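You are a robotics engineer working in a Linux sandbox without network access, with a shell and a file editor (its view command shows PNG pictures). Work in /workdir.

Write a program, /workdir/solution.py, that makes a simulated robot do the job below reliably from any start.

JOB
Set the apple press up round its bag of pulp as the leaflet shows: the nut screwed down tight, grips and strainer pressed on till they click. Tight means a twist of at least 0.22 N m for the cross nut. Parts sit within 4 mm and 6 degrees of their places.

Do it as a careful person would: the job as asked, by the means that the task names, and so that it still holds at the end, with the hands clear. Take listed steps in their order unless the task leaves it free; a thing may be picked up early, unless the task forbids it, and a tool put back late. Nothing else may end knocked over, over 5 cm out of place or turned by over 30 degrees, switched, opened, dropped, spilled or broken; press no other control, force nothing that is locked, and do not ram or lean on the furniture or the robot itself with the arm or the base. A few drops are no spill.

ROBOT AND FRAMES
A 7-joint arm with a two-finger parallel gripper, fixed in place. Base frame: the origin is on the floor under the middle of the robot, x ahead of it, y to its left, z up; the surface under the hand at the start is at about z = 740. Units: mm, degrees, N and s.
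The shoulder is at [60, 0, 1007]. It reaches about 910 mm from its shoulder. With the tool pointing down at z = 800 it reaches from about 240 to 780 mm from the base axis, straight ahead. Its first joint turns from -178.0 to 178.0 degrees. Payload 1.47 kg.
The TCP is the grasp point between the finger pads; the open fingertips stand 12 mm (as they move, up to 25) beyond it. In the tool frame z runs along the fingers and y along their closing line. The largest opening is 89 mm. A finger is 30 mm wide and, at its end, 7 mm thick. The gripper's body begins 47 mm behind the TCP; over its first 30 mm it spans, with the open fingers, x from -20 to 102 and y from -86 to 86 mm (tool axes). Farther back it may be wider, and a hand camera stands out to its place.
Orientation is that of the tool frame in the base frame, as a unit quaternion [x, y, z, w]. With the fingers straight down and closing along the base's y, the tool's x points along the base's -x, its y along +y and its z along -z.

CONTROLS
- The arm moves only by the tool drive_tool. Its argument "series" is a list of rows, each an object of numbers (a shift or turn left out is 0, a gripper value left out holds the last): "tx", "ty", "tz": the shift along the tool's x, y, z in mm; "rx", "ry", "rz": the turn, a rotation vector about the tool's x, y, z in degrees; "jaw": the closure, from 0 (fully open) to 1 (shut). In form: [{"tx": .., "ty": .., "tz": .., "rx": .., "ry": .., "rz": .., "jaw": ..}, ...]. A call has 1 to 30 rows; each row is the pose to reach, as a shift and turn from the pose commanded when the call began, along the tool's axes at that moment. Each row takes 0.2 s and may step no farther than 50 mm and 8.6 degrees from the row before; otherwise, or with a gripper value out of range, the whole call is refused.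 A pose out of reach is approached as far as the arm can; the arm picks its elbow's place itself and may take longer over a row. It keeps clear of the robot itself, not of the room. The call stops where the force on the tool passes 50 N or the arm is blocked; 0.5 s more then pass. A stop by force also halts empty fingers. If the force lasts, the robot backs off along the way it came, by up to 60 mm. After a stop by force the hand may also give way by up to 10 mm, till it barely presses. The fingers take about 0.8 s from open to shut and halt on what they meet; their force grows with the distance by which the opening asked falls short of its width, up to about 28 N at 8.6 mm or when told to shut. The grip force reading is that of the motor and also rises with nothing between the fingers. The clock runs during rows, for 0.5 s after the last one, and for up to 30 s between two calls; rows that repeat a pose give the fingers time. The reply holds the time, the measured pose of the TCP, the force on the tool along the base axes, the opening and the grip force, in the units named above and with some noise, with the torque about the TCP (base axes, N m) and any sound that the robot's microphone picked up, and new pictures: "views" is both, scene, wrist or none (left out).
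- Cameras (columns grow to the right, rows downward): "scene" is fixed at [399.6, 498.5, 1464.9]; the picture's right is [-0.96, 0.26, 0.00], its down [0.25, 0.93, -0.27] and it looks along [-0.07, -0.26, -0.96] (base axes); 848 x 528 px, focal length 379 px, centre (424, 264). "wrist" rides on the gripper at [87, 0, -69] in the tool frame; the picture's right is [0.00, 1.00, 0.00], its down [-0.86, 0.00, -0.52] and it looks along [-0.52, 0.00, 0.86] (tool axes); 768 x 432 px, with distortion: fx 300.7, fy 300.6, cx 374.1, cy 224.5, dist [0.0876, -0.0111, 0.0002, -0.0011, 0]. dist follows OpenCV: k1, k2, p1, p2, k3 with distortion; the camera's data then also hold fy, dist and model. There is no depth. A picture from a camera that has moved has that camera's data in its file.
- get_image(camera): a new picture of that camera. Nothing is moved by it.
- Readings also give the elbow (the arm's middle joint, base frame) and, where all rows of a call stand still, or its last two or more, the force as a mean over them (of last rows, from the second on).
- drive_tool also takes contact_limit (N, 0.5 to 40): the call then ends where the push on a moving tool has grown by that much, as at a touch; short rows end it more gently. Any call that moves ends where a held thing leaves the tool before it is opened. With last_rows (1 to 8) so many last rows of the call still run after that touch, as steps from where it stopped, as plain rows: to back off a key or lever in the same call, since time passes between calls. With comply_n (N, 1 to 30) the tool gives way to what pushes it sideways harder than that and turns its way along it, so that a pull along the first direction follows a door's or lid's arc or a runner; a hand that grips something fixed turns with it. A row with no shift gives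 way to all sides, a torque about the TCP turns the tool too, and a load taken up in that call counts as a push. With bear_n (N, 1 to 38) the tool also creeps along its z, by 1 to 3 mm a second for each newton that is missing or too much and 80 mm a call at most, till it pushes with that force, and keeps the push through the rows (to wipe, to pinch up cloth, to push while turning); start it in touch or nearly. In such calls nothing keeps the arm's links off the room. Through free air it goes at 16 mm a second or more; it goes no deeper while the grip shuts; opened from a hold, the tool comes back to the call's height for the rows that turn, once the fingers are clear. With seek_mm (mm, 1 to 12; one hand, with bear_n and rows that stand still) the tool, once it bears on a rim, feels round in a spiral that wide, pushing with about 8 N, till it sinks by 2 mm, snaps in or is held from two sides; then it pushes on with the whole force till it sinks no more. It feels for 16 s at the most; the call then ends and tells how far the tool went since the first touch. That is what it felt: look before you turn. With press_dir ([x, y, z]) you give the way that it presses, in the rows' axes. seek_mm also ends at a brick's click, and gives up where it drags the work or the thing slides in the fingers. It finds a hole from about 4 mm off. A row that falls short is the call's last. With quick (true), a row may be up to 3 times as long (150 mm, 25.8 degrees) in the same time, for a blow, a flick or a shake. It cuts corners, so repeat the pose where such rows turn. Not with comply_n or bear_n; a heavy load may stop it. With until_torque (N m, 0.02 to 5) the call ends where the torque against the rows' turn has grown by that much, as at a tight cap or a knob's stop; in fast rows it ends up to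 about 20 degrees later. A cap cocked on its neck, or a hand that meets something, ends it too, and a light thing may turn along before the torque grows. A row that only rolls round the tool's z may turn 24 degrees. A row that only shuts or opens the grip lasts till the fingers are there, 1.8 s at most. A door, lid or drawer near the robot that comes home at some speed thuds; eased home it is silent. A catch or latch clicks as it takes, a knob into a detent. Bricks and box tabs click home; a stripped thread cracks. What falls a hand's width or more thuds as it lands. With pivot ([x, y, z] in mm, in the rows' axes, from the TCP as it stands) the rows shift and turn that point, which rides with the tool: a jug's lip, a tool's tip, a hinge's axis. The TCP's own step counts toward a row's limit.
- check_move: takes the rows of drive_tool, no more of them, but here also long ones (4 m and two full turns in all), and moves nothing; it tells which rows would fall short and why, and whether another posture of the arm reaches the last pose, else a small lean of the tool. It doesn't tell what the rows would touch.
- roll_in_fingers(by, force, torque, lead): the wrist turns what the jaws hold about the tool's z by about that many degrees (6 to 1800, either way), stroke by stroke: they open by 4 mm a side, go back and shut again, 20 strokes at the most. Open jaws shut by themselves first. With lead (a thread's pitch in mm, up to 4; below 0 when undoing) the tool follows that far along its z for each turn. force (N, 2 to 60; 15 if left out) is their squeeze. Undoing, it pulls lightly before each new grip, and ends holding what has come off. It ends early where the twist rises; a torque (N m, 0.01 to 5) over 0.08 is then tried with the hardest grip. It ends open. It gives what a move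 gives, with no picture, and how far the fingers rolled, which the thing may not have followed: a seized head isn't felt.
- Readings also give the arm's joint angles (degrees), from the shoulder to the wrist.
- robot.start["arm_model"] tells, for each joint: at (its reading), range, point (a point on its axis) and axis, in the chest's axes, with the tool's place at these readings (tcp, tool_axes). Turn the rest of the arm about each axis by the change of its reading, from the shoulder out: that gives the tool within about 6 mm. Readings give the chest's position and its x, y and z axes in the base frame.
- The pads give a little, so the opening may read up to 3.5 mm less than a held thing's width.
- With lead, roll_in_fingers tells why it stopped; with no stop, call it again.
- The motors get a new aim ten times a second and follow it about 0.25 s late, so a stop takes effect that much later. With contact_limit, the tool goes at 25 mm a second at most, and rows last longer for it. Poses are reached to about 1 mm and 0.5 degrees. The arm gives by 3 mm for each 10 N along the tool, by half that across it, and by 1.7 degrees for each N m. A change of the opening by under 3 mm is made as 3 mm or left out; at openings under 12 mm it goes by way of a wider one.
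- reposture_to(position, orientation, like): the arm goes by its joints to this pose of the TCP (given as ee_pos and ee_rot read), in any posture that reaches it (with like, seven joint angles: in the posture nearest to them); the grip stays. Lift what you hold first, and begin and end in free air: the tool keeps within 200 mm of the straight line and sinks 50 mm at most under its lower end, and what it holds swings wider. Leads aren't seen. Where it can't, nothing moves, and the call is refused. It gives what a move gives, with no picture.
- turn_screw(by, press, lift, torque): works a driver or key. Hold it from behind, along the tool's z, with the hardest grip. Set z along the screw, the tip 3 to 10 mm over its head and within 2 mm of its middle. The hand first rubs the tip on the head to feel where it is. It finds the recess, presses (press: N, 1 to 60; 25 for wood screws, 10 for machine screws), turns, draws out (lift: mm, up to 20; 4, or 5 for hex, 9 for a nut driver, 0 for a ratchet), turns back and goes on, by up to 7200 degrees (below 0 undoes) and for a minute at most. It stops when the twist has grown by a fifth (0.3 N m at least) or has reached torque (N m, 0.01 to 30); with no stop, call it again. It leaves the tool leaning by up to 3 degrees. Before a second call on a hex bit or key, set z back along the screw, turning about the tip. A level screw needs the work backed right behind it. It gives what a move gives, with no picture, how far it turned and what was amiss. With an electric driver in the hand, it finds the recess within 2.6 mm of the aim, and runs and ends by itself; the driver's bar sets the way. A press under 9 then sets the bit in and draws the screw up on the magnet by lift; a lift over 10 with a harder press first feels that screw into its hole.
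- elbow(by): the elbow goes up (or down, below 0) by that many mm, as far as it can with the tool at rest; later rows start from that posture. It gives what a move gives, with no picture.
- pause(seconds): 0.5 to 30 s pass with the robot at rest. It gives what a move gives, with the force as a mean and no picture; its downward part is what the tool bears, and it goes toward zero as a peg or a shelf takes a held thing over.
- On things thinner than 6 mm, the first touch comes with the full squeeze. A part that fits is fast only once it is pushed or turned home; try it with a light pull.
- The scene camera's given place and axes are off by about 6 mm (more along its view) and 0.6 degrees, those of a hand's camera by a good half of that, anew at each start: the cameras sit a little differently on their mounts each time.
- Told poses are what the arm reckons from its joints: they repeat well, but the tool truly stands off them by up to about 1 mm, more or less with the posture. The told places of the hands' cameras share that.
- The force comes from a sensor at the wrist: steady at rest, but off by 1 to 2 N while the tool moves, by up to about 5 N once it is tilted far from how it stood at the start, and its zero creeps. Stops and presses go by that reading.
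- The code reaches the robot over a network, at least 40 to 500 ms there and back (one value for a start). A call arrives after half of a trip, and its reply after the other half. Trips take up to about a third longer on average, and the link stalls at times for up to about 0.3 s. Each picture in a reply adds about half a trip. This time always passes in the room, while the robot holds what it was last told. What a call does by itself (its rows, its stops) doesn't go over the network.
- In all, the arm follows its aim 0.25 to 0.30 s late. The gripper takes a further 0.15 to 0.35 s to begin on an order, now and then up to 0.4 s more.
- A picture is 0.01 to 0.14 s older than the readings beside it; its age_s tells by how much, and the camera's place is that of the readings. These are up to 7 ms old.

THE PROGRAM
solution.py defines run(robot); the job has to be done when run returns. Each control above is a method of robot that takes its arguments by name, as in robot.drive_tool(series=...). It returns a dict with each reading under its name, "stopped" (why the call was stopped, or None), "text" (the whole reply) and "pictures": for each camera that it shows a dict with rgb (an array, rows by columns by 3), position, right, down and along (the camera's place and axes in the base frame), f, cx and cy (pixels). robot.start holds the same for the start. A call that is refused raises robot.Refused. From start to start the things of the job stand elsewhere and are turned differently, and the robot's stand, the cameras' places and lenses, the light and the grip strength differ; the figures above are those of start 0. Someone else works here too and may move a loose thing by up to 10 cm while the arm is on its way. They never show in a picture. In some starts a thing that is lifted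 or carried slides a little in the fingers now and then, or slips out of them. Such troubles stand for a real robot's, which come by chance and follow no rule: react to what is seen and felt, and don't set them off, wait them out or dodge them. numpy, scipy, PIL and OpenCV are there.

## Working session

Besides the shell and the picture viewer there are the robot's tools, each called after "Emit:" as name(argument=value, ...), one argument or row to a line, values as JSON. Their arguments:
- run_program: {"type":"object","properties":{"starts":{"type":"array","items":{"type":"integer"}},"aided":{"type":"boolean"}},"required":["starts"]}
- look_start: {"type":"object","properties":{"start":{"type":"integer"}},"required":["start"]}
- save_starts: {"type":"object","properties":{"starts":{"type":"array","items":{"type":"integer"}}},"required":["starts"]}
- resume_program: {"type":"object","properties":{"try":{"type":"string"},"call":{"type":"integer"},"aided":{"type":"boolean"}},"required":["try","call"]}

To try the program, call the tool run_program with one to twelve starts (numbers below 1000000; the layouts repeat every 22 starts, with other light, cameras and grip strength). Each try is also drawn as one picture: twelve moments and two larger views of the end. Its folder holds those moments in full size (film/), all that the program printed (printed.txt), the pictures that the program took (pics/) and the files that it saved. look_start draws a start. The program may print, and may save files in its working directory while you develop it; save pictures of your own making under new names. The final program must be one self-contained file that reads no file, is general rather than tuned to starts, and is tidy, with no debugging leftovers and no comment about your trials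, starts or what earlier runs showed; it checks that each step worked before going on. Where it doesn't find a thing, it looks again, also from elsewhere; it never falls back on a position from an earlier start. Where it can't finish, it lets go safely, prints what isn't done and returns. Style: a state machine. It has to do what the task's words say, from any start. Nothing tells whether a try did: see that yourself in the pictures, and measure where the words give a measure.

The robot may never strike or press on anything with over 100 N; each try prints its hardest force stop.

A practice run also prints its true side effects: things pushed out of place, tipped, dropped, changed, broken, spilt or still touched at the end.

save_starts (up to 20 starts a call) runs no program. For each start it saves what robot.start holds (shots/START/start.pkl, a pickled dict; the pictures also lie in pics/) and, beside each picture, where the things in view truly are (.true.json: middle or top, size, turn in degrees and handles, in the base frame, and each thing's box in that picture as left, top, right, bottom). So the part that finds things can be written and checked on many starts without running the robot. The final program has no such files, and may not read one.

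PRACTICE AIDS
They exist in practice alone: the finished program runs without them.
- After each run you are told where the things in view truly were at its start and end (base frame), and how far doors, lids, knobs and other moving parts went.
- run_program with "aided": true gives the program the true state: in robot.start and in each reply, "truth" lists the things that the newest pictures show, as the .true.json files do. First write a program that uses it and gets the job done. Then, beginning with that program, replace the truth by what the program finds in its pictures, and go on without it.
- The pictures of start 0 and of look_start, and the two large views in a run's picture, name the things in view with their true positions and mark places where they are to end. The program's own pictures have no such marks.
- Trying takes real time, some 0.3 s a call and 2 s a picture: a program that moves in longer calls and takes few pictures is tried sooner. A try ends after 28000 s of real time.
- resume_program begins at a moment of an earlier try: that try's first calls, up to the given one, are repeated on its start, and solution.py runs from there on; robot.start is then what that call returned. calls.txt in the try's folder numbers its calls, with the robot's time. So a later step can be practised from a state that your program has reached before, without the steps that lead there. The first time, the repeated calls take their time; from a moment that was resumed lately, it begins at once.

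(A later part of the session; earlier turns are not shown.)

```bash
cd /workdir && cat src/d_finding.py
```

```text
# ---------------------------------------------------------------- finding things

ON_BENCH = np.array([8.0, 8.0, 0.5, 0.3, 0.3, 8.0])
NEARLY = np.array([2.0, 2.0, 0.5, 0.3, 0.3, 2.0])
IN_HAND = np.array([2.0, 0.5, 2.0, 1.0, 2.0, 1.2])
SLIGHTLY = np.array([1.5, 1.5, 0.0, 0.0, 0.0, 0.7])
LOOSE = np.array([3.0, 3.0, 2.0, 3.0, 3.0, 4.0])
ANYHOW = np.array([5.0, 5.0, 5.0, 6.0, 6.0, 6.0])
STOCK = {"green half": 1, "red half": 1, "rack": 1, "half plate": 2, "block": 6, "thrust plate": 1, "dish": 1,
         "nut": 1, "pin": 2, "strainer": 1, "grip": 2}
SHINY = ("nut", "strainer", "dish")  # These take on the colours round them.


class TopView:
    """Pictures laid over each other as seen from above, in a window of a frame on the bench."""
    CELL = 3.0

    def __init__(self, pictures, frame, low, high, known=()):
        self.pictures, self.frame, self.layers = pictures, frame, {}
        self.grid = np.dstack(np.meshgrid(*[np.arange(a, b, self.CELL) for a, b in zip(low, high)]))
        self.free = [picture.uncovered(known) for picture in pictures]
        bench, seen = self.views(BENCH, 0.0)
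        self.bare = 2 * (bench * seen).max(0) - seen.max(0)

    def views(self, colour, z):
        """For each picture: where the level z shows this colour, and where it shows at all."""
        points = apply(self.frame, np.dstack([self.grid, np.full(self.grid.shape[:2], z)]))
        places = [picture.project(points) for picture in self.pictures]
        return (np.array([sample(picture.mask([colour]), at) for picture, at in zip(self.pictures, places)]),
                np.array([sample(free, at) for free, at in zip(self.free, places)]))

    def share(self, colour, z):
        """How well the pictures agree on a colour at a level."""
        if (colour, z) not in self.layers:
            shown, seen = self.views(colour, z)
            self.layers[colour, z] = (shown * seen).sum(0) / (seen.sum(0) + 0.2)
        return self.layers[colour, z]

    def largest_patch(self, cells, narrowest):
        """The places of the largest patch of these cells, without its narrow parts."""
        size = int(narrowest / self.CELL)
        cells = cv2.morphologyEx(cells.astype(np.uint8), cv2.MORPH_OPEN, np.ones((size, size), np.uint8))
        count, labels, stats, _ = cv2.connectedComponentsWithStats(cells)
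        return self.grid[labels == (1 + stats[1:, cv2.CC_STAT_AREA].argmax() if count > 1 else -1)]

    def stencils(self, shape, rest):
        """Pairs of a layer and the stencil that a shape in this resting pose would fill in it."""
        count = int(shape.radius / self.CELL) + 6
        side = np.arange(-count, count + 1) * self.CELL
        floor = level(np.dstack(np.meshgrid(side, side)).reshape(-1, 2), 0)
        share, colours = shape.first_hit(apply(inverse(rest), 8000 * UP), apply(inverse(rest), floor))
        heights = np.where(share < 1, 8000 * (1 - share), -1).reshape(len(side), -1)
        colours, covered = colours.reshape(heights.shape), heights > 0
        bands = np.floor((heights.max() - heights) / max(7, heights.max() / 8))
        groups = [covered & (colours == colour) & (bands == band) for colour in shape.palette for band in range(9)]
        groups = [group for group in groups if group.sum() > 0.025 * covered.sum()]
        total = sum(np.sqrt(group.sum()) for group in groups)
        pairs = [(self.share(colours[group][0], round(heights[group].mean())), group / np.sqrt(group.sum()) / total)
                 for group in groups]
        away = cv2.distanceTransform((~covered).astype(np.uint8), cv2.DIST_L2, 3) * self.CELL
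        rim = (away > 3) & (away < 13)
        return pairs + [(self.bare, 0.25 * (rim / rim.sum() - covered / covered.sum()))]

    def guesses(self, shape, rest, count):
        """The likeliest poses of a shape that rests so, best first."""
        pairs = self.stencils(shape, rest)
        size = len(pairs[0][1])
        yaws = np.arange(0, 360, np.clip(np.degrees(6 / shape.radius), 4, 12))
        scores = np.zeros((len(yaws), *self.bare.shape), np.float32)
        for score, yaw in zip(scores, yaws):
            spin = cv2.getRotationMatrix2D((size // 2, size // 2), -yaw, 1)
            for layer, stencil in pairs:
                score += cv2.filter2D(layer, -1, cv2.warpAffine(stencil.astype(np.float32), spin, (size, size)),
                                      borderType=cv2.BORDER_CONSTANT)
        poses, top = [], scores.max()
        while len(poses) < count and scores.max() > max(0.6 * top, 0.4):
            k, row, column = np.unravel_index(scores.argmax(), scores.shape)
            poses.append(self.frame @ shift(*self.grid[row, column]) @ turn(z=yaws[k]) @ rest)
            near = length(self.grid - self.grid[row, column]) < max(16, 0.5 * shape.radius)
            scores[:, near] *= (np.abs(wrap(2 * (yaws - yaws[k]))) > 60)[:, None]
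        return poses


class News:
    """What a picture shows that the known things don't account for."""

    def __init__(self, picture, site):
        self.picture, self.blurred = picture, {}
        known, eye, floor = [*site.things(), *picture.fingers], picture.pose[:3, 3], site.bench_z
        grid = np.dstack(np.meshgrid(*[np.arange(1, size, 3) for size in picture.size]))
        ends = picture.on_level(grid, floor)
        share, colours = first_met(known, eye, ends)
        colours[(share >= 1) & ~site.on_bench(ends, 6).ravel()] = PAPER
        self.heights, self.colours = (cv2.resize(np.float32(values).reshape(grid.shape[:2]), picture.size.tolist(), None, 0, 0, cv2.INTER_NEAREST)
                                      for values in (eye[2] + np.minimum(share, 1) * (floor - eye[2]), colours))
        old = np.uint8(self.colours == PAPER)
        for thing in known:
            seen = Edges(picture, *thing, [other for other in known if other is not thing])
            for pixel, along in zip(seen.pixels + 0.5, seen.normals[:, ::-1] * [3, -3]):
                cv2.line(old, np.int32(pixel - along).tolist(), np.int32(pixel + along).tolist(), 1, 3)
        smooth = cv2.GaussianBlur(picture.rgb, (0, 0), 0.8)
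        doubled = ((cv2.Sobel(smooth, -1, 1, 0) + 1j * cv2.Sobel(smooth, -1, 0, 1)) ** 2).sum(2)
        self.edges = doubled / (np.abs(doubled) + 3800) * (1 - 0.85 * old)

    def layers(self, palette, blur):
        """Per pixel: a vote for a thing of these colours, the new edges by their doubled angle, and the known height."""
        if (*palette, blur) not in self.blurred:
            alike = [*palette, PAPER] + [WHITE, DARK] * (STEEL in palette) + [CLOTH] * (WOOD in palette)
            match, old = self.picture.mask(palette), cv2.dilate(np.float32(np.isin(self.colours, alike)), np.ones((5, 5), np.uint8))
            votes = match * (1 - 0.9 * old) - (1 - match) * (1 - 0.6 * (self.picture.colours != self.colours))
            layers = np.dstack([votes, self.edges.real * np.sqrt(blur), self.edges.imag * np.sqrt(blur)])
            self.blurred = {(*palette, blur): np.dstack([cv2.GaussianBlur(np.float32(layers), (0, 0), blur), self.heights])}
        return self.blurred[(*palette, blur)]

    def at(self, points, palette, blur):
        """For a two-dimensional array of points: their pixels, and the votes and edges there unless they are hidden."""
        pixels = self.picture.project(points)
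        values = sample(self.layers(palette, blur), pixels)
        values *= values[..., 3:] < points[..., 2:] + 6
        return pixels, values[..., 0], values[..., 1] + 1j * values[..., 2]


class Hunt:
    """Seeks a part that may lie any way and on anything: it tries many poses, and improves the best step by step."""
    # Per round: the share of the first poses that is kept, the size of a step, and the blur of the pictures.
    ROUNDS = ((0.1, 9, 3), (0.05, 7, 3), (0.03, 5, 3), (0.02, 4, 2), (0.015, 3, 2), (0.01, 2, 1.5), (0.007, 1.5, 1.5), (0.005, 1, 1.5))

    def __init__(self, kind, news, bench):
        self.kind, self.shape, self.news, self.bench, self.random = kind, SHAPES[kind], news, bench, np.random.default_rng(0)
        odds = 1 + 2.0 * self.shape.sharp
        self.index = self.random.choice(len(odds), 110, False, odds / odds.sum())
        self.coloured = np.isin(self.shape.colours[self.index], [*self.shape.palette, -1])
        self.spread = np.linalg.inv(np.cov(self.shape.points[self.index].T))
        self.spread /= np.trace(self.spread) / 3

    def merits(self, poses, blur=1.5):
        """For each pose, how well the shape fills new patches of its colours and lies along new edges."""
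        if len(poses) > 1000:
            return np.concatenate([self.merits(batch, blur) for batch in batches(poses)])
        shape, index, total = self.shape, self.index, 0
        turns, sharp = poses[:, :3, :3].transpose(0, 2, 1), shape.sharp[index]
        points = (shape.points[index] - unit(shape.normals[index].sum(1))) @ turns + poses[:, None, :3, 3]
        for news in self.news:
            pixels, votes, edges = news.at(points, shape.palette, blur)
            along = unit(news.picture.project(points + shape.tangents[index] @ turns) - pixels) @ [1, 1j]
            eyes = unit(np.einsum("nij,nj->ni", turns, news.picture.pose[:3, 3] - points.mean(1)))
            facing = np.einsum("mkj,nj->knm", shape.normals[index], eyes)
            shown = np.where(sharp, facing.max(0) > 0, (facing.max(0) > -0.4) & (facing.min(0) < 0.4))
            area = np.sqrt(np.einsum("ni,ij,nj->n", eyes, self.spread, eyes))
            total += area * (votes[:, self.coloured].mean(1) - 1.5 * ((edges * along.conj() ** 2).real * shown).sum(1) / (shown.sum(1) + 5))
            if self.kind == "strainer":
                total += 2 * (votes * self.gleam(eyes, poses[:, 2, :3])).sum(1)
        return total / len(self.news)

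    def gleam(self, eyes, ups):
        """Weights for the points of a polished shape: above 0 where it mirrors the room, below where it mirrors the bench."""
        normals = unit(self.shape.normals[self.index].sum(1))
        facing = np.maximum(eyes @ normals.T, 0)
        rising = 2 * facing * (ups @ normals.T) - (eyes * ups).sum(1, keepdims=True)
        return np.sign(rising) * facing / facing.sum(1, keepdims=True)

    def scattered(self, low, high, count=10000):
        """Poses, turned any way, that touch the likely spots in a box of the bench's frame."""
        shape, random = self.shape, self.random
        spots = apply(self.bench, random.uniform(low, high, (800, 500, 3)))
        votes = np.concatenate([sum(news.at(batch, shape.palette, 1.5)[1] for news in self.news) for batch in batches(spots, 100)]).ravel()
        spots = spots.reshape(-1, 3)[np.argsort(-votes - random.gumbel(0, 0.3, len(votes)))[:1500]]
        poses = np.tile(np.eye(4), (count, 1, 1))
        poses[:, :3, :3] = Rotation.from_quat(random.normal(size=(count, 4))).as_matrix()
        anchors = random.choice(shape.points[self.index[self.coloured]], count)
        poses[:, :3, 3] = random.choice(spots, count) - np.einsum("nij,nj->ni", poses[:, :3, :3], anchors)
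        return poses

    def shaken(self, poses, size, copies, on_bench):
        """Copies of each pose, all but the first moved at random by about this much; none reaches into the bench."""
        steps = self.random.normal(size=(len(poses) * copies, 6)) * np.repeat([size, 100 * size / self.shape.radius], 3)
        steps *= self.random.uniform(0.2, 1, (len(steps), 1))
        steps[::copies] = 0
        poses = np.repeat(poses, copies, 0) @ about(self.shape.balance, nudges(steps))
        heights = self.shape.lowest(poses[:, 2, :3]) + poses[:, 2, 3] - self.bench[2, 3]
        poses[:, 2, 3] -= heights if on_bench else np.minimum(heights, 0)
        return poses

    def improved(self, poses, count, on_bench):
        """The best poses that come of these, unlike each other."""
        total, chosen, poses = len(poses), [], self.shaken(poses, 0, 1, on_bench)
        merits = self.merits(poses, 3)
        for share, size, blur in self.ROUNDS:
            young = self.shaken(poses[np.argsort(-merits)[:int(share * total)]], size, 10, on_bench)
            merits = self.merits(young, blur).reshape(-1, 10)
            poses, merits = young[10 * np.arange(len(merits)) + merits.argmax(1)], merits.max(1)
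        for pose in poses[np.argsort(-merits)]:
            if all(length(apply(pose - other, self.shape.corners)).max() > 8 for other in chosen):
                chosen.append(pose)
        return chosen[:count]

    def look_alikes(self, pose, on_bench):
        """The best poses near this one, and near this one turned over in each way."""
        flips = [about(self.shape.balance, turn(*angles)) for angles in [(0, 0, 0), (90, 0, 0), *180 * np.eye(3)]]
        return [found for flip in flips for found in self.improved(self.shaken([pose @ flip], 12, 1500, on_bench), 3, on_bench)]


def nearest(pictures, point, count=4):
    """The pictures that show a point best."""
    def cost(picture):
        pixel = picture.project(point)
        return length(picture.pose[:3, 3] - point) + 0.4 * length(pixel - picture.centre) + 1e3 * ~picture.holds(pixel)
    return sorted(pictures, key=cost)[:count]


def overlap(thing, other):
    """Whether two things reach well into each other."""
    if thing.kind in RACK_SEATS and getattr(other, "kind", None) == "rack":
        return False
    for (shape, pose), (body, place) in ((thing, other), (other, thing)):
        cores = [0.5 * (corners + corners.mean(0)) for corners, _ in shape.solids]
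        if (body.distance(apply(inverse(place) @ pose, np.vstack(cores))) < -2.5).mean() > 0.06:
            return True
    return False


def in_view(thing, picture, others):
    """Whether a picture has most of a thing in it, unhidden."""
    corners = apply(thing.pose, 0.8 * thing.shape.corners + 0.2 * thing.shape.middle)
    unhidden = first_met([*picture.fingers, *others], picture.pose[:3, 3], corners)[0] >= 1
    return (unhidden & picture.holds(picture.project(corners), 10)).mean() > 0.6


def rate(thing, pictures, others):
    """How well the pictures' colours and edges bear a thing out, from 0 to 1."""
    edges = support(*thing, pictures, others)
    return max(np.sqrt(likeness(*thing, pictures, others) * edges), 0.9 * edges if thing.kind in SHINY else edges - 0.2)


def swayed(pose, across, picture):
    """A pin's pose, swayed about its head till its shaft is smooth in the picture, with edges at its sides and its point."""
    def contrast(share, way):
        return length(sample(smooth, line + share * half + 1.2 * way) - sample(smooth, line + share * half - 1.2 * way))
    angles, heights = box(np.arange(-8, 8.1, 0.5), np.arange(-26, 26.1, 0.5), (0,)), np.r_[0:30:1.5, 30:76:4]
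    axes = np.array([np.cross(across, pose[:3, 2]), across, pose[:3, 2]])
    poses = about(apply(pose, 98 * UP), nudges(np.c_[0 * angles, angles @ axes])) @ pose
    middles = poses[:, None, :3, 3] + heights[:, None] * poses[:, None, :3, 2]
    radii = unit(np.cross(poses[:, None, :3, 2], middles - picture.pose[:3, 3])) * np.interp(heights, (0, 7), (1, 3.1))[:, None]
    line, smooth = picture.project(middles), cv2.GaussianBlur(picture.rgb, (0, 0), 0.6)
    half, along, shown = picture.project(middles + radii) - line, unit(line[:, :1] - line[:, 4:5]), picture.holds(line, 3)
    sides = sum(np.sqrt(np.minimum(contrast(side, unit(half)) / 65, 1)) for side in (1, -1))
    breaks, streaks = (np.mean([contrast(share, way) for share in (-0.5, 0, 0.5)], 0) for way in (along, unit(half)))
    marks = sides - 0.1 - np.clip(0.73 * (breaks - 2 - 0.22 * streaks), 0, 5.5) * (heights > 2)
    merits = (marks * length(np.gradient(line, axis=1)) * shown).sum(1) + 30 * np.sqrt(np.minimum(breaks / 65, 1) * shown)[:, 0]
    return poses[(merits - np.minimum(3 * (angles ** 2).sum(1), 10)).argmax()]


def in_fingers(shape, guess, pads, picture, rounds, others):
    """The pose of a held part, fitted from a guess."""
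    pose = fit([(shape, guess)], [picture], IN_HAND, pads, rounds, others) @ guess
    if shape is SHAPES["pin"]:
        pose = swayed(pose, pads[:3, 1], picture)
        pose = fit([(shape, pose)], [picture], (0.5, 0.5, 0.5, 1, 0.5, 0.3), pads, FINE[1:], others) @ pose
    return pose


def twins(kind, pose):
    """The pose and those that are easily taken for it: a slat further round, or end for end."""
    if kind in HALVES:
        return [pose @ turn(z=SLAT * k) for k in (0, 1, -1)]
    flips = (0, 180) if kind in ("grip", "strainer", "nut") and abs(pose[2, 2]) < 0.7 else (0,)
    return [about(centre_of(SHAPES[kind], pose), turn(z=flip)) @ pose for flip in flips]


def best_fit(kind, guess, pictures, others, spread=ON_BENCH):
    """A rating and a thing: the guess, or a twin of it that explains more, fitted to the pictures."""
    pictures, rated = nearest(pictures, centre_of(SHAPES[kind], guess)), []
    for pose, first in itertools.product(twins(kind, guess), (COARSE, WIDE) if kind in (*SHINY, "grip") else (COARSE,)):
        thing = Thing(kind, refine(SHAPES[kind], pose, pictures, spread, first + FINE, others))
        rated.append((rate(thing, pictures, others), thing))
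    return max(rated, key=lambda pair: pair[0] ** 2 * edge_marks(*pair[1], pictures, others).sum())


class Site:
    """What is known of the bench: the press, what stands round it, and where the parts are."""
    LIKELY = 0.42

    def __init__(self, press, pictures, shoulder):
        self.press, self.spindle, self.loose, self.fitted = press, Thing("spindle", press.pose), [], []
        self.fixtures = [(FEET, press.pose)]
        view = TopView(pictures, press.pose, (-700, -850), (700, 850), self.assembly)
        bench = view.largest_patch(view.bare > 0.5, 15)
        if len(bench) < 5000:
            raise Trouble("the bench isn't in view")
        self.low, self.high = np.percentile(bench, [0.2, 99.8], axis=0)
        inside = ((view.grid > self.low) & (view.grid < self.high)).all(-1)
        hidden = view.largest_patch(inside & (view.bare < -0.5), 130)
        if len(hidden):
            foot = hidden[ConvexHull(hidden).vertices]
            leaflet = np.r_[level(foot, 0), level(foot + [140, 0], 270)]
            self.fixtures.append((Shape([(leaflet, PAPER)], step=12), press.pose))
        (front, right), (back, left) = self.low, self.high
        walls = [box((back, back + 300), (-900, 900), (0, 900)), box((-900, 900), (left, left + 300), (0, 900)),
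                 box((front, back), (right - 400, right - 130), (0, 300))]
        self.bounds = [(Shape([(wall, WHITE)], step=100), press.pose) for wall in walls]
        self.bounds.append((Shape([(lathe((75, -400), (75, 60)), WHITE)], step=20), shift(*shoulder)))

    @property
    def bench_z(self):
        return self.press.pose[2, 3]

    @property
    def assembly(self):
        return [self.press, self.spindle, *self.fitted]

    @property
    def top(self):
        """The height of the highest part, or of the bag."""
        return max(self.bench_z + BAG_Z, *(thing.heights.max() for thing in [self.press, *self.fitted, *self.loose]))

    def things(self, *but):
        return [thing for thing in [*self.assembly, *self.loose, *self.fixtures] if not any(thing is b for b in but)]

    def on_bench(self, points, margin):
        """Whether points are over the bench, that far from its edges."""
        spots = apply(inverse(self.press.pose), points)[..., :2]
        return np.minimum(spots - self.low, self.high - spots).min(-1) > margin

    def on_press(self, part):
        """Whether a part lies on the press or in the dish's guide rather than free on the bench."""
        x, y, z = apply(inverse(self.press.pose), part.centre)
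        return np.hypot(x, y) < 160 and z > 60 or part.kind == "dish" and np.hypot(x - DISH_X, y) < 15

    def settled(self, part):
        """The pose in which a part that was let go over the bench comes to rest; its own if it is on something else."""
        if self.on_press(part) or any(thing.kind == "rack" and gap(part, thing) < 1 for thing in self.loose):
            return part.pose
        rest = resting(part.shape, -part.pose[2, :3])
        spin = part.pose[:3, :3] @ rest[:3, :3].T
        return shift(*part.centre[:2], self.bench_z) @ turn(z=bearing(spin[:2, 0] + [spin[1, 1], -spin[0, 1]])) @ rest

    def refresh(self, things, picture, drift):
        """Measures anew those of these things that a picture shows well: a part may shift as the next goes on."""
        for thing in things:
            others, before = [(shape, drift @ pose) for shape, pose in self.things(thing)], drift @ thing.pose
            guess, least = drift @ self.press.pose @ thing.seat, max(0.4, support(thing.shape, before, [picture], others) - 0.02)
            if thing.kind == "nut":
                angles = np.arange(-30, 30.1, 0.5)
                guess = best_of(thing.shape, before, [about(before[:3, 3], turn(z=a)) for a in angles], np.abs(angles) / 600, picture, others)
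            rating, pose = best_refined(thing.shape, [before, guess], [picture], SLIGHTLY, WIDE[1:] + FINE, others)
            if len(Edges(picture, thing.shape, pose, others).points) > 30 and rating > least:
                thing.pose = inverse(drift) @ pose
            for grip in [part for part in self.fitted if part.kind == "grip" and thing.kind == "nut"]:
                grip.pose = thing.pose @ grip.seat

    def find_again(self, part, picture):
        """Measures a part on the bench anew, where it was or, if it has been moved, near by.  Gives its rating."""
        others = self.things(part)
        rated = [best_fit(part.kind, part.pose, [picture], others)]
        rest = resting(part.shape, -part.pose[2, :3])
        if rated[0][0] < 0.65 and part.kind not in RACK_SEATS:
            middle = apply(inverse(self.press.pose), part.centre)[:2]
            view = TopView([picture], self.press.pose, middle - 200, middle + 200, others)
            for guess in view.guesses(part.shape, rest, 2):
                rating, thing = best_fit(part.kind, guess, [picture], others)
                rated.append((rating - 0.1 - any(overlap(thing, other) for other in others), thing))
        rating, seen = max(rated, key=lambda pair: pair[0])
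        part.pose = seen.pose
        return rating

    def missing(self, kind):
        return STOCK[kind] - sum(thing.kind == kind for thing in self.loose + self.fitted)

    def review(self, pictures, around, least):
        """The loose things near a point that the pictures should show and don't bear out."""
        gone = []
        for thing in self.loose:
            others = self.things(thing)
            clear = [picture for picture in pictures if length(thing.centre - around) < 220 and in_view(thing, picture, others)]
            if clear and thing.kind != "rack" and best_fit(thing.kind, thing.pose, clear, others, NEARLY)[0] < least:
                gone.append(thing)
        return gone

    def lying(self, kind, rests, pictures, low, high):
        """Ratings and things for the missing ones of a kind: in the rack, or in these resting poses in a window of the bench."""
        known = self.things()
        view = TopView(pictures, self.press.pose, low, high, known)
        guesses = [pose for rest in rests for pose in view.guesses(SHAPES[kind], rest, 2 * self.missing(kind) + 2)]
        guesses += [rack.pose @ shift(x, 0, RACK_SEATS[kind]) for rack in self.loose for x in RACK_HOLES
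                    if rack.kind == "rack" and kind in RACK_SEATS]
        return [best_fit(kind, pose, pictures, known) for pose in guesses]

    def take_stock(self, pictures):
        """Finds the missing things that lie on the bench in their usual ways."""
        for kind in filter(self.missing, STOCK):
            rated = self.lying(kind, RESTS[kind][:USUAL_SIDES.get(kind, 1)], pictures, self.low, self.high)
            for rating, thing in sorted(rated, key=lambda pair: -pair[0]):
                if rating > self.LIKELY and self.missing(kind) and not any(overlap(thing, other) for other in self.things()):
                    self.loose.append(thing)

    def hunt(self, kind, pictures, around=None, guesses=()):
        """Ratings and things for a missing part, however it lies, around a point or anywhere; the likeliest first."""
        low, high, known = self.low - 20, self.high + 20, self.things()
        if around is not None:
            middle = np.clip(apply(inverse(self.press.pose), around)[:2], low, high)
            low, high = np.maximum(low, middle - 260), np.minimum(high, middle + 260)
        hunt, found = Hunt(kind, [News(picture, self) for picture in pictures], self.press.pose), []

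        def add(rated, bonus=0.0):
            for rating, thing in rated:
                if kind == "block" and thing.pose[2, 2] < 0:
                    thing.pose = thing.pose @ about(thing.shape.middle, turn(x=180))
                lowest = thing.heights.min() - self.bench_z
                if lowest > -5 and (lowest < 5 or any(gap(thing, other) < 6 for other in known)) and not any(overlap(thing, other) for other in known):
                    marks, merit = edge_marks(*thing, pictures, known).sum(), hunt.merits(thing.pose[None])[0]
                    found.append(((rating + bonus) ** 2 * marks * max(merit + 0.2, 0.01) * (1 - min(lowest / 7, 0) ** 2), rating, thing))
                    thing.note = np.array([found[-1][0], rating, marks, merit, lowest, bonus])  # dev
            found.sort(key=lambda entry: -entry[0])

        def fitted(poses):
            return [best_fit(kind, pose, pictures, known, ANYHOW) for pose in poses]
        add(self.lying(kind, RESTS[kind], pictures, low, high), 0.02)
        add(fitted([*guesses, *hunt.improved(hunt.scattered([*low, 0], [*high, hunt.shape.radius]), 10, True)]))
        if (low < 60).all() and (high > -60).all():
            add(fitted(hunt.improved(hunt.scattered([-170, -130, TRAY_Z], [130, 130, 320]), 10, False)))
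        if found and around is not None:
            add(fitted(hunt.look_alikes(found[0][2].pose, found[0][2].heights.min() < self.bench_z + 3)))
            add([best_fit(kind, self.settled(found[0][2]), pictures, known)], 0.02)
        return [entry[1:] for entry in found]
```

```bash
cd /workdir && cat src/b_parts.py && cat tmp/base.py
```

```text
# ---------------------------------------------------------------- the press and its parts
# A part's origin lies in its underside as assembled.  The press's origin is on the bench
# under the spindle, with the spout toward -x.

UP = np.array([0.0, 0.0, 1.0])
TRAY_Z, BAG_Z, SPINDLE_Z, SLAT = 70.0, 150.0, 282.0, 16.3
CRIB, PIN_Y, PEG_X, HUB_RADIUS, OUTLET_X, DISH_X = 38.0, 100.0, 58.0, 15.0, -138.7, -164.0


def ring(radius, z, centre=(0.0, 0.0), normal=UP):
    return level(arc(radius, centre=centre), z), normal


def press_shape():
    tray, rim = (TRAY_Z - 6, TRAY_Z), (TRAY_Z - 6, TRAY_Z + 12)
    solids = [(prism(arc(116.7), *tray), WHITE),
              (prism(arc(68), TRAY_Z, BAG_Z - 2), CLOTH),
              (box((-162, -110), (-25, 25), tray), WHITE),
              (box((-162, -159), (-25, 25), rim), WHITE),
              (box((-112.7, -108.7), (-33.7, 33.7), (0, 6)), DARK)]
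    solids += [(sector(114, 117, a, a + 10.6, *rim), WHITE) for a in np.arange(32) * 10.5 - 168]
    marks = [ring(6.8, TRAY_Z, (OUTLET_X, 0))]
    for side, colour in ((1, GREEN), (-1, RED)):
        solids += [(box((-162, -113), (22 * side, 25 * side), rim), WHITE),
                   (box((-200, -110), (29.7 * side, 33.7 * side), (0, 6)), DARK),
                   (prism(arc(8.5, centre=(0, PIN_Y * side)), TRAY_Z, TRAY_Z + 20), WHITE)]
        marks.append(ring(5.2, TRAY_Z + 20, (0, PIN_Y * side)))
        solids += [(sector(89.4, 100.2, a, a + 10, TRAY_Z - 1, TRAY_Z + 0.4) * [side, side, 1], colour)
                   for a in range(-60, 60, 10)]
    return Shape(solids, marks, step=5)


def feet_shape():
    return Shape([(apply(turn(z=a), corners), DARK) for a in (45, 135, 225, 315)
                  for corners in (box((112, 152), (-13, 13), (0, 10)), box((90, 128), (-8, 8), (5, 64)))], step=8)


def basket_shape(colour, lug_top):
    solids = [(sector(76.7, 84, SLAT * k - 6.6, SLAT * k + 6.6, 0, 105), WOOD) for k in range(-5, 6)]
    solids.append((box((71, 80), (-5.8, 5.8), (82, 105)), WOOD))
    solids += [(sector(84, 86, a, a + 11, low, low + 21), colour)
               for a in range(-88, 88, 11) for low in (15.5, 65.5)]
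    marks = []
    for side in (1, -1):
        web = np.array([[4, 85.5], [22, 82.5], [6.8, 104.2], [4, 100]]) * [1, side]
        solids += [(lathe((8, lug_top - 10), (8, lug_top), centre=(0, PIN_Y * side)), colour),
                   (prism(web, lug_top - 10, lug_top), colour)]
        marks.append(ring(5.0, lug_top, (0, PIN_Y * side)))
    return Shape(solids, marks, step=4)


def notched_bar(reach, low, high, underneath):
    """The solids and marks of a bar along x with two bevelled notches on top, and maybe underneath."""
    bevel, depth, half = 1.2, 4.0, (-11, 11)
    inner, outer, foot = CRIB - 11.5, CRIB + 11.5, low + bevel * underneath
    solids = [box((-reach, reach), half, (low + depth * underneath, high - depth))]
    solids += [np.r_[box((a, b), half, (foot, high - bevel)), box((a + bevel, b - bevel), half, (low, high))]
               for a, b in ((-reach, -outer), (-inner, inner), (outer, reach))]
    marks = []
    for side, (x, out) in itertools.product((1, -1), ((reach, 1), (outer, -1), (inner, 1))):
        base = (x + 0.05 * out, (foot if x == reach else high - depth) + 0.05, (out, 0, 0.5 * (x < reach)))
        for at, z, normal in ((x - bevel * out, high, UP), (x, high - bevel, (out, 0, 0.4)), base):
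            marks.append((box((side * at,), half, (z,)), unit(np.multiply(normal, (side, 1, 1)))))
    return [(corners, WOOD) for corners in solids], marks


def half_plate_shape():
    batten, (solids, marks) = shift(CRIB) @ turn(z=90), notched_bar(55, 13.55, 36, False)
    solids = [(apply(batten, corners), WOOD) for corners, _ in solids] + [(box((7.3, 69.1), (-9, 9), (0, 13.6)), WOOD)]
    solids += [(prism(np.r_[arc(74.4, 6.0, 89.3), [[0.9, 7.8]]] * [1, side], 0, 13.6), WOOD) for side in (1, -1)]
    return Shape(solids, [(apply(batten, line), batten[:3, :3] @ normal) for line, normal in marks])


def nut_shape():
    bar = np.r_[box((-68.6, 68.6), (-7.6, 7.6), (9.5, 17.8)), box((-68.6, 68.6), (-6.2, 6.2), (8.1, 19.2))]
    solids, marks = [(lathe((HUB_RADIUS, 0), (HUB_RADIUS, 24)), DARK), (bar, DARK)], [ring(6.6, 24), ring(6.6, 0, normal=-UP)]
    for centre in ((-PEG_X, 0), (PEG_X, 0)):
        solids.append((lathe((4.9, 18), (4.9, 37.8), (3.7, 39.8), centre=centre), STEEL))
        marks.append(ring(3.7, 39.9, centre))
    return Shape(solids, marks, step=2)


def dish_shape():
    angles = np.radians([90 * corner + a for corner in range(4) for a in (0.1, 30, 60, 89.9)])
    outward = np.c_[np.cos(angles), np.sin(angles)]
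    profile = ((7.5, 0), (9.5, 2), (9.5, 42.9), (8.4, 44), (7.9, 44), (6.7, 42.8), (6.7, 3))
    ribs = np.stack([level(np.sign(outward) * [40.5, 18.5] + radius * outward, z) for radius, z in profile], 1)
    walls = [np.r_[one, other] for one, other in zip(ribs, np.roll(ribs, 1, 0))]
    return Shape([(corners, BLUE) for corners in (prism(ribs[:, 0, :2], 0, 3), *walls)])


FEET = feet_shape()
RACK_HOLES, RACK_SEATS = (-55.0, 0.0, 55.0), {"pin": 4.0, "strainer": 31.0}
SHAPES = {
    "green half": basket_shape(GREEN, 76.0),
    "red half": basket_shape(RED, 86.8),
    "pin": Shape([(lathe((1, 0), (3.1, 7), (3.1, 80)), STEEL), (lathe((7.9, 79), (7.9, 97)), YELLOW),
                  (lathe((9.4, 96), (9.4, 100.5), (8, 102)), YELLOW)], step=2),
    "half plate": half_plate_shape(),
    "block": Shape(*notched_bar(60, 0, 24, True)),
    "thrust plate": Shape([(lathe((52, 0), (52, 7.8)), RED), (lathe((16.8, 7), (16.8, 26)), RED)],
                          [ring(7, 26), ring(7, 0, normal=-UP)]),
    "nut": nut_shape(),
    "grip": Shape([(lathe((12, 0), (12, 36), (10.5, 41), (6, 44)), YELLOW)], [ring(5.2, 0, normal=-UP)], step=2),
    "dish": dish_shape(),
    "strainer": Shape([(lathe((6.6, 0), (6.6, 13)), STEEL), (lathe((13.8, 12), (13.8, 36.5), (8, 41)), STEEL)], step=2),
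    "rack": Shape([(box((-80, 80), (-18, 18), (0, 43)), WOOD)]),
    "press": press_shape(),
    "spindle": Shape([(lathe((5.8, BAG_Z - 3), (5.8, SPINDLE_Z - 2), (4, SPINDLE_Z)), STEEL)], step=2),
}


def grounded(shape, down):
    """The pose in which a shape touches a level at z = 0 with this direction of it down."""
    pose = np.eye(4)
    pose[:3, :3] = Rotation.align_vectors([-UP], [down])[0].as_matrix()
    return shift(*-apply(pose, shape.middle)[:2], -apply(pose, shape.corners)[:, 2].min()) @ pose


def resting(shape, down):
    """The pose into which a shape rolls on a level at z = 0, if it is let go with this direction down."""
    down, hull = unit(np.array(down, float)), shape.hull
    for _ in range(250):
        lever = shape.corners[(shape.corners @ down).argmax()] - shape.balance
        down = unit(down - 0.01 * unit(lever - (lever @ down) * down))
    return grounded(shape, hull[(hull[:, :3] @ down).argmax(), :3])


# The sides on which a part may lie, the likely ones first.
HALVES = ("green half", "red half")
BASKET_SIDES = [-UP, (1, 0, 0), (-1, 0, -0.1), (-1, 0, 0.5), UP]
SIDES = {"green half": BASKET_SIDES, "red half": BASKET_SIDES, "half plate": [-UP, (1, 0, 1), (-1, 0, 1), UP, (-1, 0, 0.1)],
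         "block": [-UP, (1, 0, 0), (0, 1, 0)], "thrust plate": [-UP, UP], "nut": [-UP, (0, 1, 0), UP],
         "grip": [-UP, (1, 0, 0), UP], "dish": [-UP, (1, 0, 0), (0, 1, 0), UP], "pin": [(1, 0, 0)], "strainer": [(1, 0, 0), UP]}
USUAL_SIDES = {"nut": 2, "grip": 2, "pin": 0, "strainer": 0}
RESTS = {kind: [resting(SHAPES[kind], side) for side in sides] for kind, sides in SIDES.items()}
RESTS.update({kind: [np.eye(4)] for kind in ("rack", "press")})


class Thing:
    """A thing of the job and where it is; it unpacks as (shape, pose).  Once it is part of
    the assembly, its seat is where it is meant to be in the press's frame."""

    def __init__(self, kind, pose):
        self.kind, self.shape, self.pose, self.seat = kind, SHAPES[kind], pose, np.eye(4)

    def __iter__(self):
        return iter((self.shape, self.pose))

    @property
    def centre(self):
        return apply(self.pose, self.shape.middle)

    @property
    def heights(self):
        return apply(self.pose, self.shape.corners)[:, 2]


# ---------------------------------------------------------------- the hand

MAX_OPENING = 89.0


def fingertip(opening):
    """How far the fingertips stand beyond the TCP."""
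    return float(np.interp(opening, [0, 18, 27, 40, 54, 71, 89], [23.9, 24.8, 24.8, 23.9, 21.9, 18.1, 12]))


HAND = Shape([(np.r_[box((-20, 30), (-48, 48), (-47,)), box((-25, 31), (-52, 52), (-75, -100)),
                     box((-38, 38), (-50, 50), (-135, -160))], WHITE),
              (box((-39, 39), (-54, 39), (-160, -205)), WHITE),
              (box((-59, -24), (-26, 26), (-82, -124)), DARK),
              (apply(shift(93, 0, -79) @ turn(y=-31), box((-15, 15), (-15, 15), (-14, 8))), DARK),
              (np.r_[box((36, 44), (-7, 7), (-120, -132)), box((80, 92), (-7, 7), (-82, -92))], DARK)], step=8)
# An open finger's outline as the hand camera sees it: lines with y counted from the pad, and the way out across each.
FINGER_OUTLINE = [((-14.2, 0, -22), (-14.2, 0, 5), (-1.5, 0, 0)), ((-9, 0, 11), (9, 0, 11), (0, -1, 0)),
                  ((14, 3.3, 12.3), (14, 6.3, 12.3), (0.9, 0, 0.5)), ((15, 7.8, 9), (15, 7.8, -3), (0, 1, 0)),
                  ((14, 9.55, -8), (14, 9.6, -24), (0, 1, 0))]
FINGER_SHAPES = {}


def finger_shape(opening):
    opening = int(round(opening))
    if opening not in FINGER_SHAPES:
        gap, tip, solids = opening / 2, fingertip(opening), []
        for side in (1, -1):
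            def span(near, far):
                return side * (gap + near), side * (gap + far)
            solids += [(box((-15, 15), span(0, 7), (tip, tip - 38)), DARK),
                       (np.r_[box((-9, 9), span(6, 11), (tip - 6, tip - 30)),
                              box((-12, 12), span(6, 19), (tip - 36, tip - 50))], DARK),
                       (np.r_[box((-15, 15), span(2, 24), (tip - 42, tip - 50)),
                              box((-15, 15), span(-8, 47 - 0.05 * opening), (tip - 68, tip - 84))], DARK)]
        FINGER_SHAPES[opening] = Shape(solids, step=4)
    return FINGER_SHAPES[opening]
import sys,pickle,glob,os,json,time
_src=''.join(open(f).read() for f in sorted(glob.glob('/workdir/src/[a-z]_*.py')))
with open(f'/workdir/tmp/sol{os.getpid()}.tmp','w') as _f: _f.write(_src)
os.replace(f'/workdir/tmp/sol{os.getpid()}.tmp','/workdir/tmp/sol.py')
sys.path.insert(0,'/workdir/tmp')
from sol import *
def load(s): return pickle.load(open(f'/workdir/shots/{s}/start.pkl','rb'))
KN={'half plate':'half plate','press block':'block','thrust plate':'thrust plate','blue juice dish':'dish','green basket half':'green half','red basket half':'red half','basket pin':'pin','cross nut':'nut','outlet strainer':'strainer','yellow grip':'grip'}
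def truth_pose(t):
    k=KN[t['name']];c=np.array(t['centre']);y=t['yaw'];S=SHAPES[k]
    if k.endswith(' half') or k=='half plate': R=turn(z=y+90)
    elif k=='dish': R=turn(z=y+90)
    elif k=='nut' and t['tilt']>45: R=turn(z=y)@turn(x=90)
    elif k=='grip' and t['tilt']>45: R=turn(z=y)@turn(y=90)
    else: R=turn(z=y)
    return k,shift(*c)@R@shift(*-S.middle)
def truths(s):
    out=[]
    for c in('scene','wrist'):
        for t in json.load(open(f'/workdir/shots/{s}/pics/000_{c}.true.json'))['things']:
            if not any(t['centre']==o['centre'] for o in out): out.append(t)
    return [truth_pose(t) for t in out]
def true_press(s):
    T=dict((k,T) for k,T in truths(s))['strainer'];y=round(bearing(T[:3,0])+90)
    return shift(T[0,3],T[1,3],740)@turn(z=y)@shift(90,-435)
def toolof(d):
    T=shift(*d['ee_pos']);T[:3,:3]=Rotation.from_quat(d['ee_rot']).as_matrix();return T
import sol
def _ga(s,n):
    if n in('stacks','stack_colours'):
        o=Shape(s.__dict__['solids'],step=100);s.stacks,s.stack_colours=o.stacks,o.stack_colours;return getattr(s,n)
    raise AttributeError(n)
Shape.__getattr__=_ga
class _Dummy:
    survey=plan=carry=None
class _U(pickle.Unpickler):
    def find_class(s,m,n): return _Dummy if m=='__main__' else super().find_class(m,n)
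    def persistent_load(s,k): return getattr(sol,k[6:],_Dummy) if k.startswith('class:') else FEET if k=='feet' else SHAPES[k]
def rundir(r): return glob.glob(f'/workdir/runs/{r}*')[0]
def look(r,n):
    d=_U(open(f'{rundir(r)}/look{n}.pkl','rb')).load();cam=Camera();cam.mount=d['mount'];T=d['told']
    d['pic']=Picture(dict(rgb=cv2.imdecode(d['rgb'],1),right=T[:3,0],down=T[:3,1],along=T[:3,2],position=T[:3,3],f=d['focal'][0],fy=d['focal'][1],cx=d['centre'][0],cy=d['centre'][1],dist=d['lens']),cam);d['pic'].fingers=[(finger_shape(d['opening']),d['tool'])]
    return d
def looks(r): return sorted(int(f.split('look')[-1][:-4]) for f in glob.glob(f'{rundir(r)}/look*.pkl'))
def state(r,n): return _U(open(f'{rundir(r)}/st{n}.pkl','rb')).load()
def draw(pic,things,scale=1,extra=()):
    im=cv2.resize(pic.rgb.astype(np.uint8),None,fx=scale,fy=scale,interpolation=cv2.INTER_CUBIC)
    for k,t in enumerate(things):
        e=Edges(pic,*t,[o for o in things if o is not t])
        for p in e.pixels: cv2.circle(im,tuple(((p+.5)*scale-.5).round().astype(int)),1 if scale>1.5 else 0,(255,0,255),-1)
    for sh,T in extra:
        for p in pic.project(apply(T,sh.points)):
            if pic.holds(p): cv2.circle(im,tuple(((p+.5)*scale-.5).round().astype(int)),1,(0,255,255),-1)
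    return im
def save(im,name='a'): cv2.imwrite(f'/workdir/tmp/{name}.png',im[...,::-1])
np.set_printoptions(suppress=True,precision=2,linewidth=160)
def true_site(s):
    ref=pickle.load(open('/workdir/tmp/site19.pkl','rb'));P=true_press(s);K=Kinematics(load(s))
    site=Site.__new__(Site);site.press=Thing('press',P);site.fitted=[];site.spindle=Thing('spindle',P);site.low,site.high=ref.low,ref.high
    site.fixtures=[(sh,P) for sh,_ in ref.fixtures];site.bounds=[(sh,P) for sh,_ in ref.bounds[:-1]]+[(ref.bounds[-1][0],shift(*K.shoulder))]
    site.loose=[Thing(k,T) for k,T in truths(s)]+[Thing('rack',P@shift(-35,435))]
    return site,K
def runpics(r,cam):
    out=[]
    for f in sorted(glob.glob(f'{rundir(r)}/pics/*wrist.png')):
        if not os.path.exists(f[:-3]+'json'): continue
        d=json.load(open(f[:-3]+'json'));d['rgb']=cv2.imread(f)[...,::-1];out.append((os.path.basename(f),d))
        if len(out)>12: break
    return out
```

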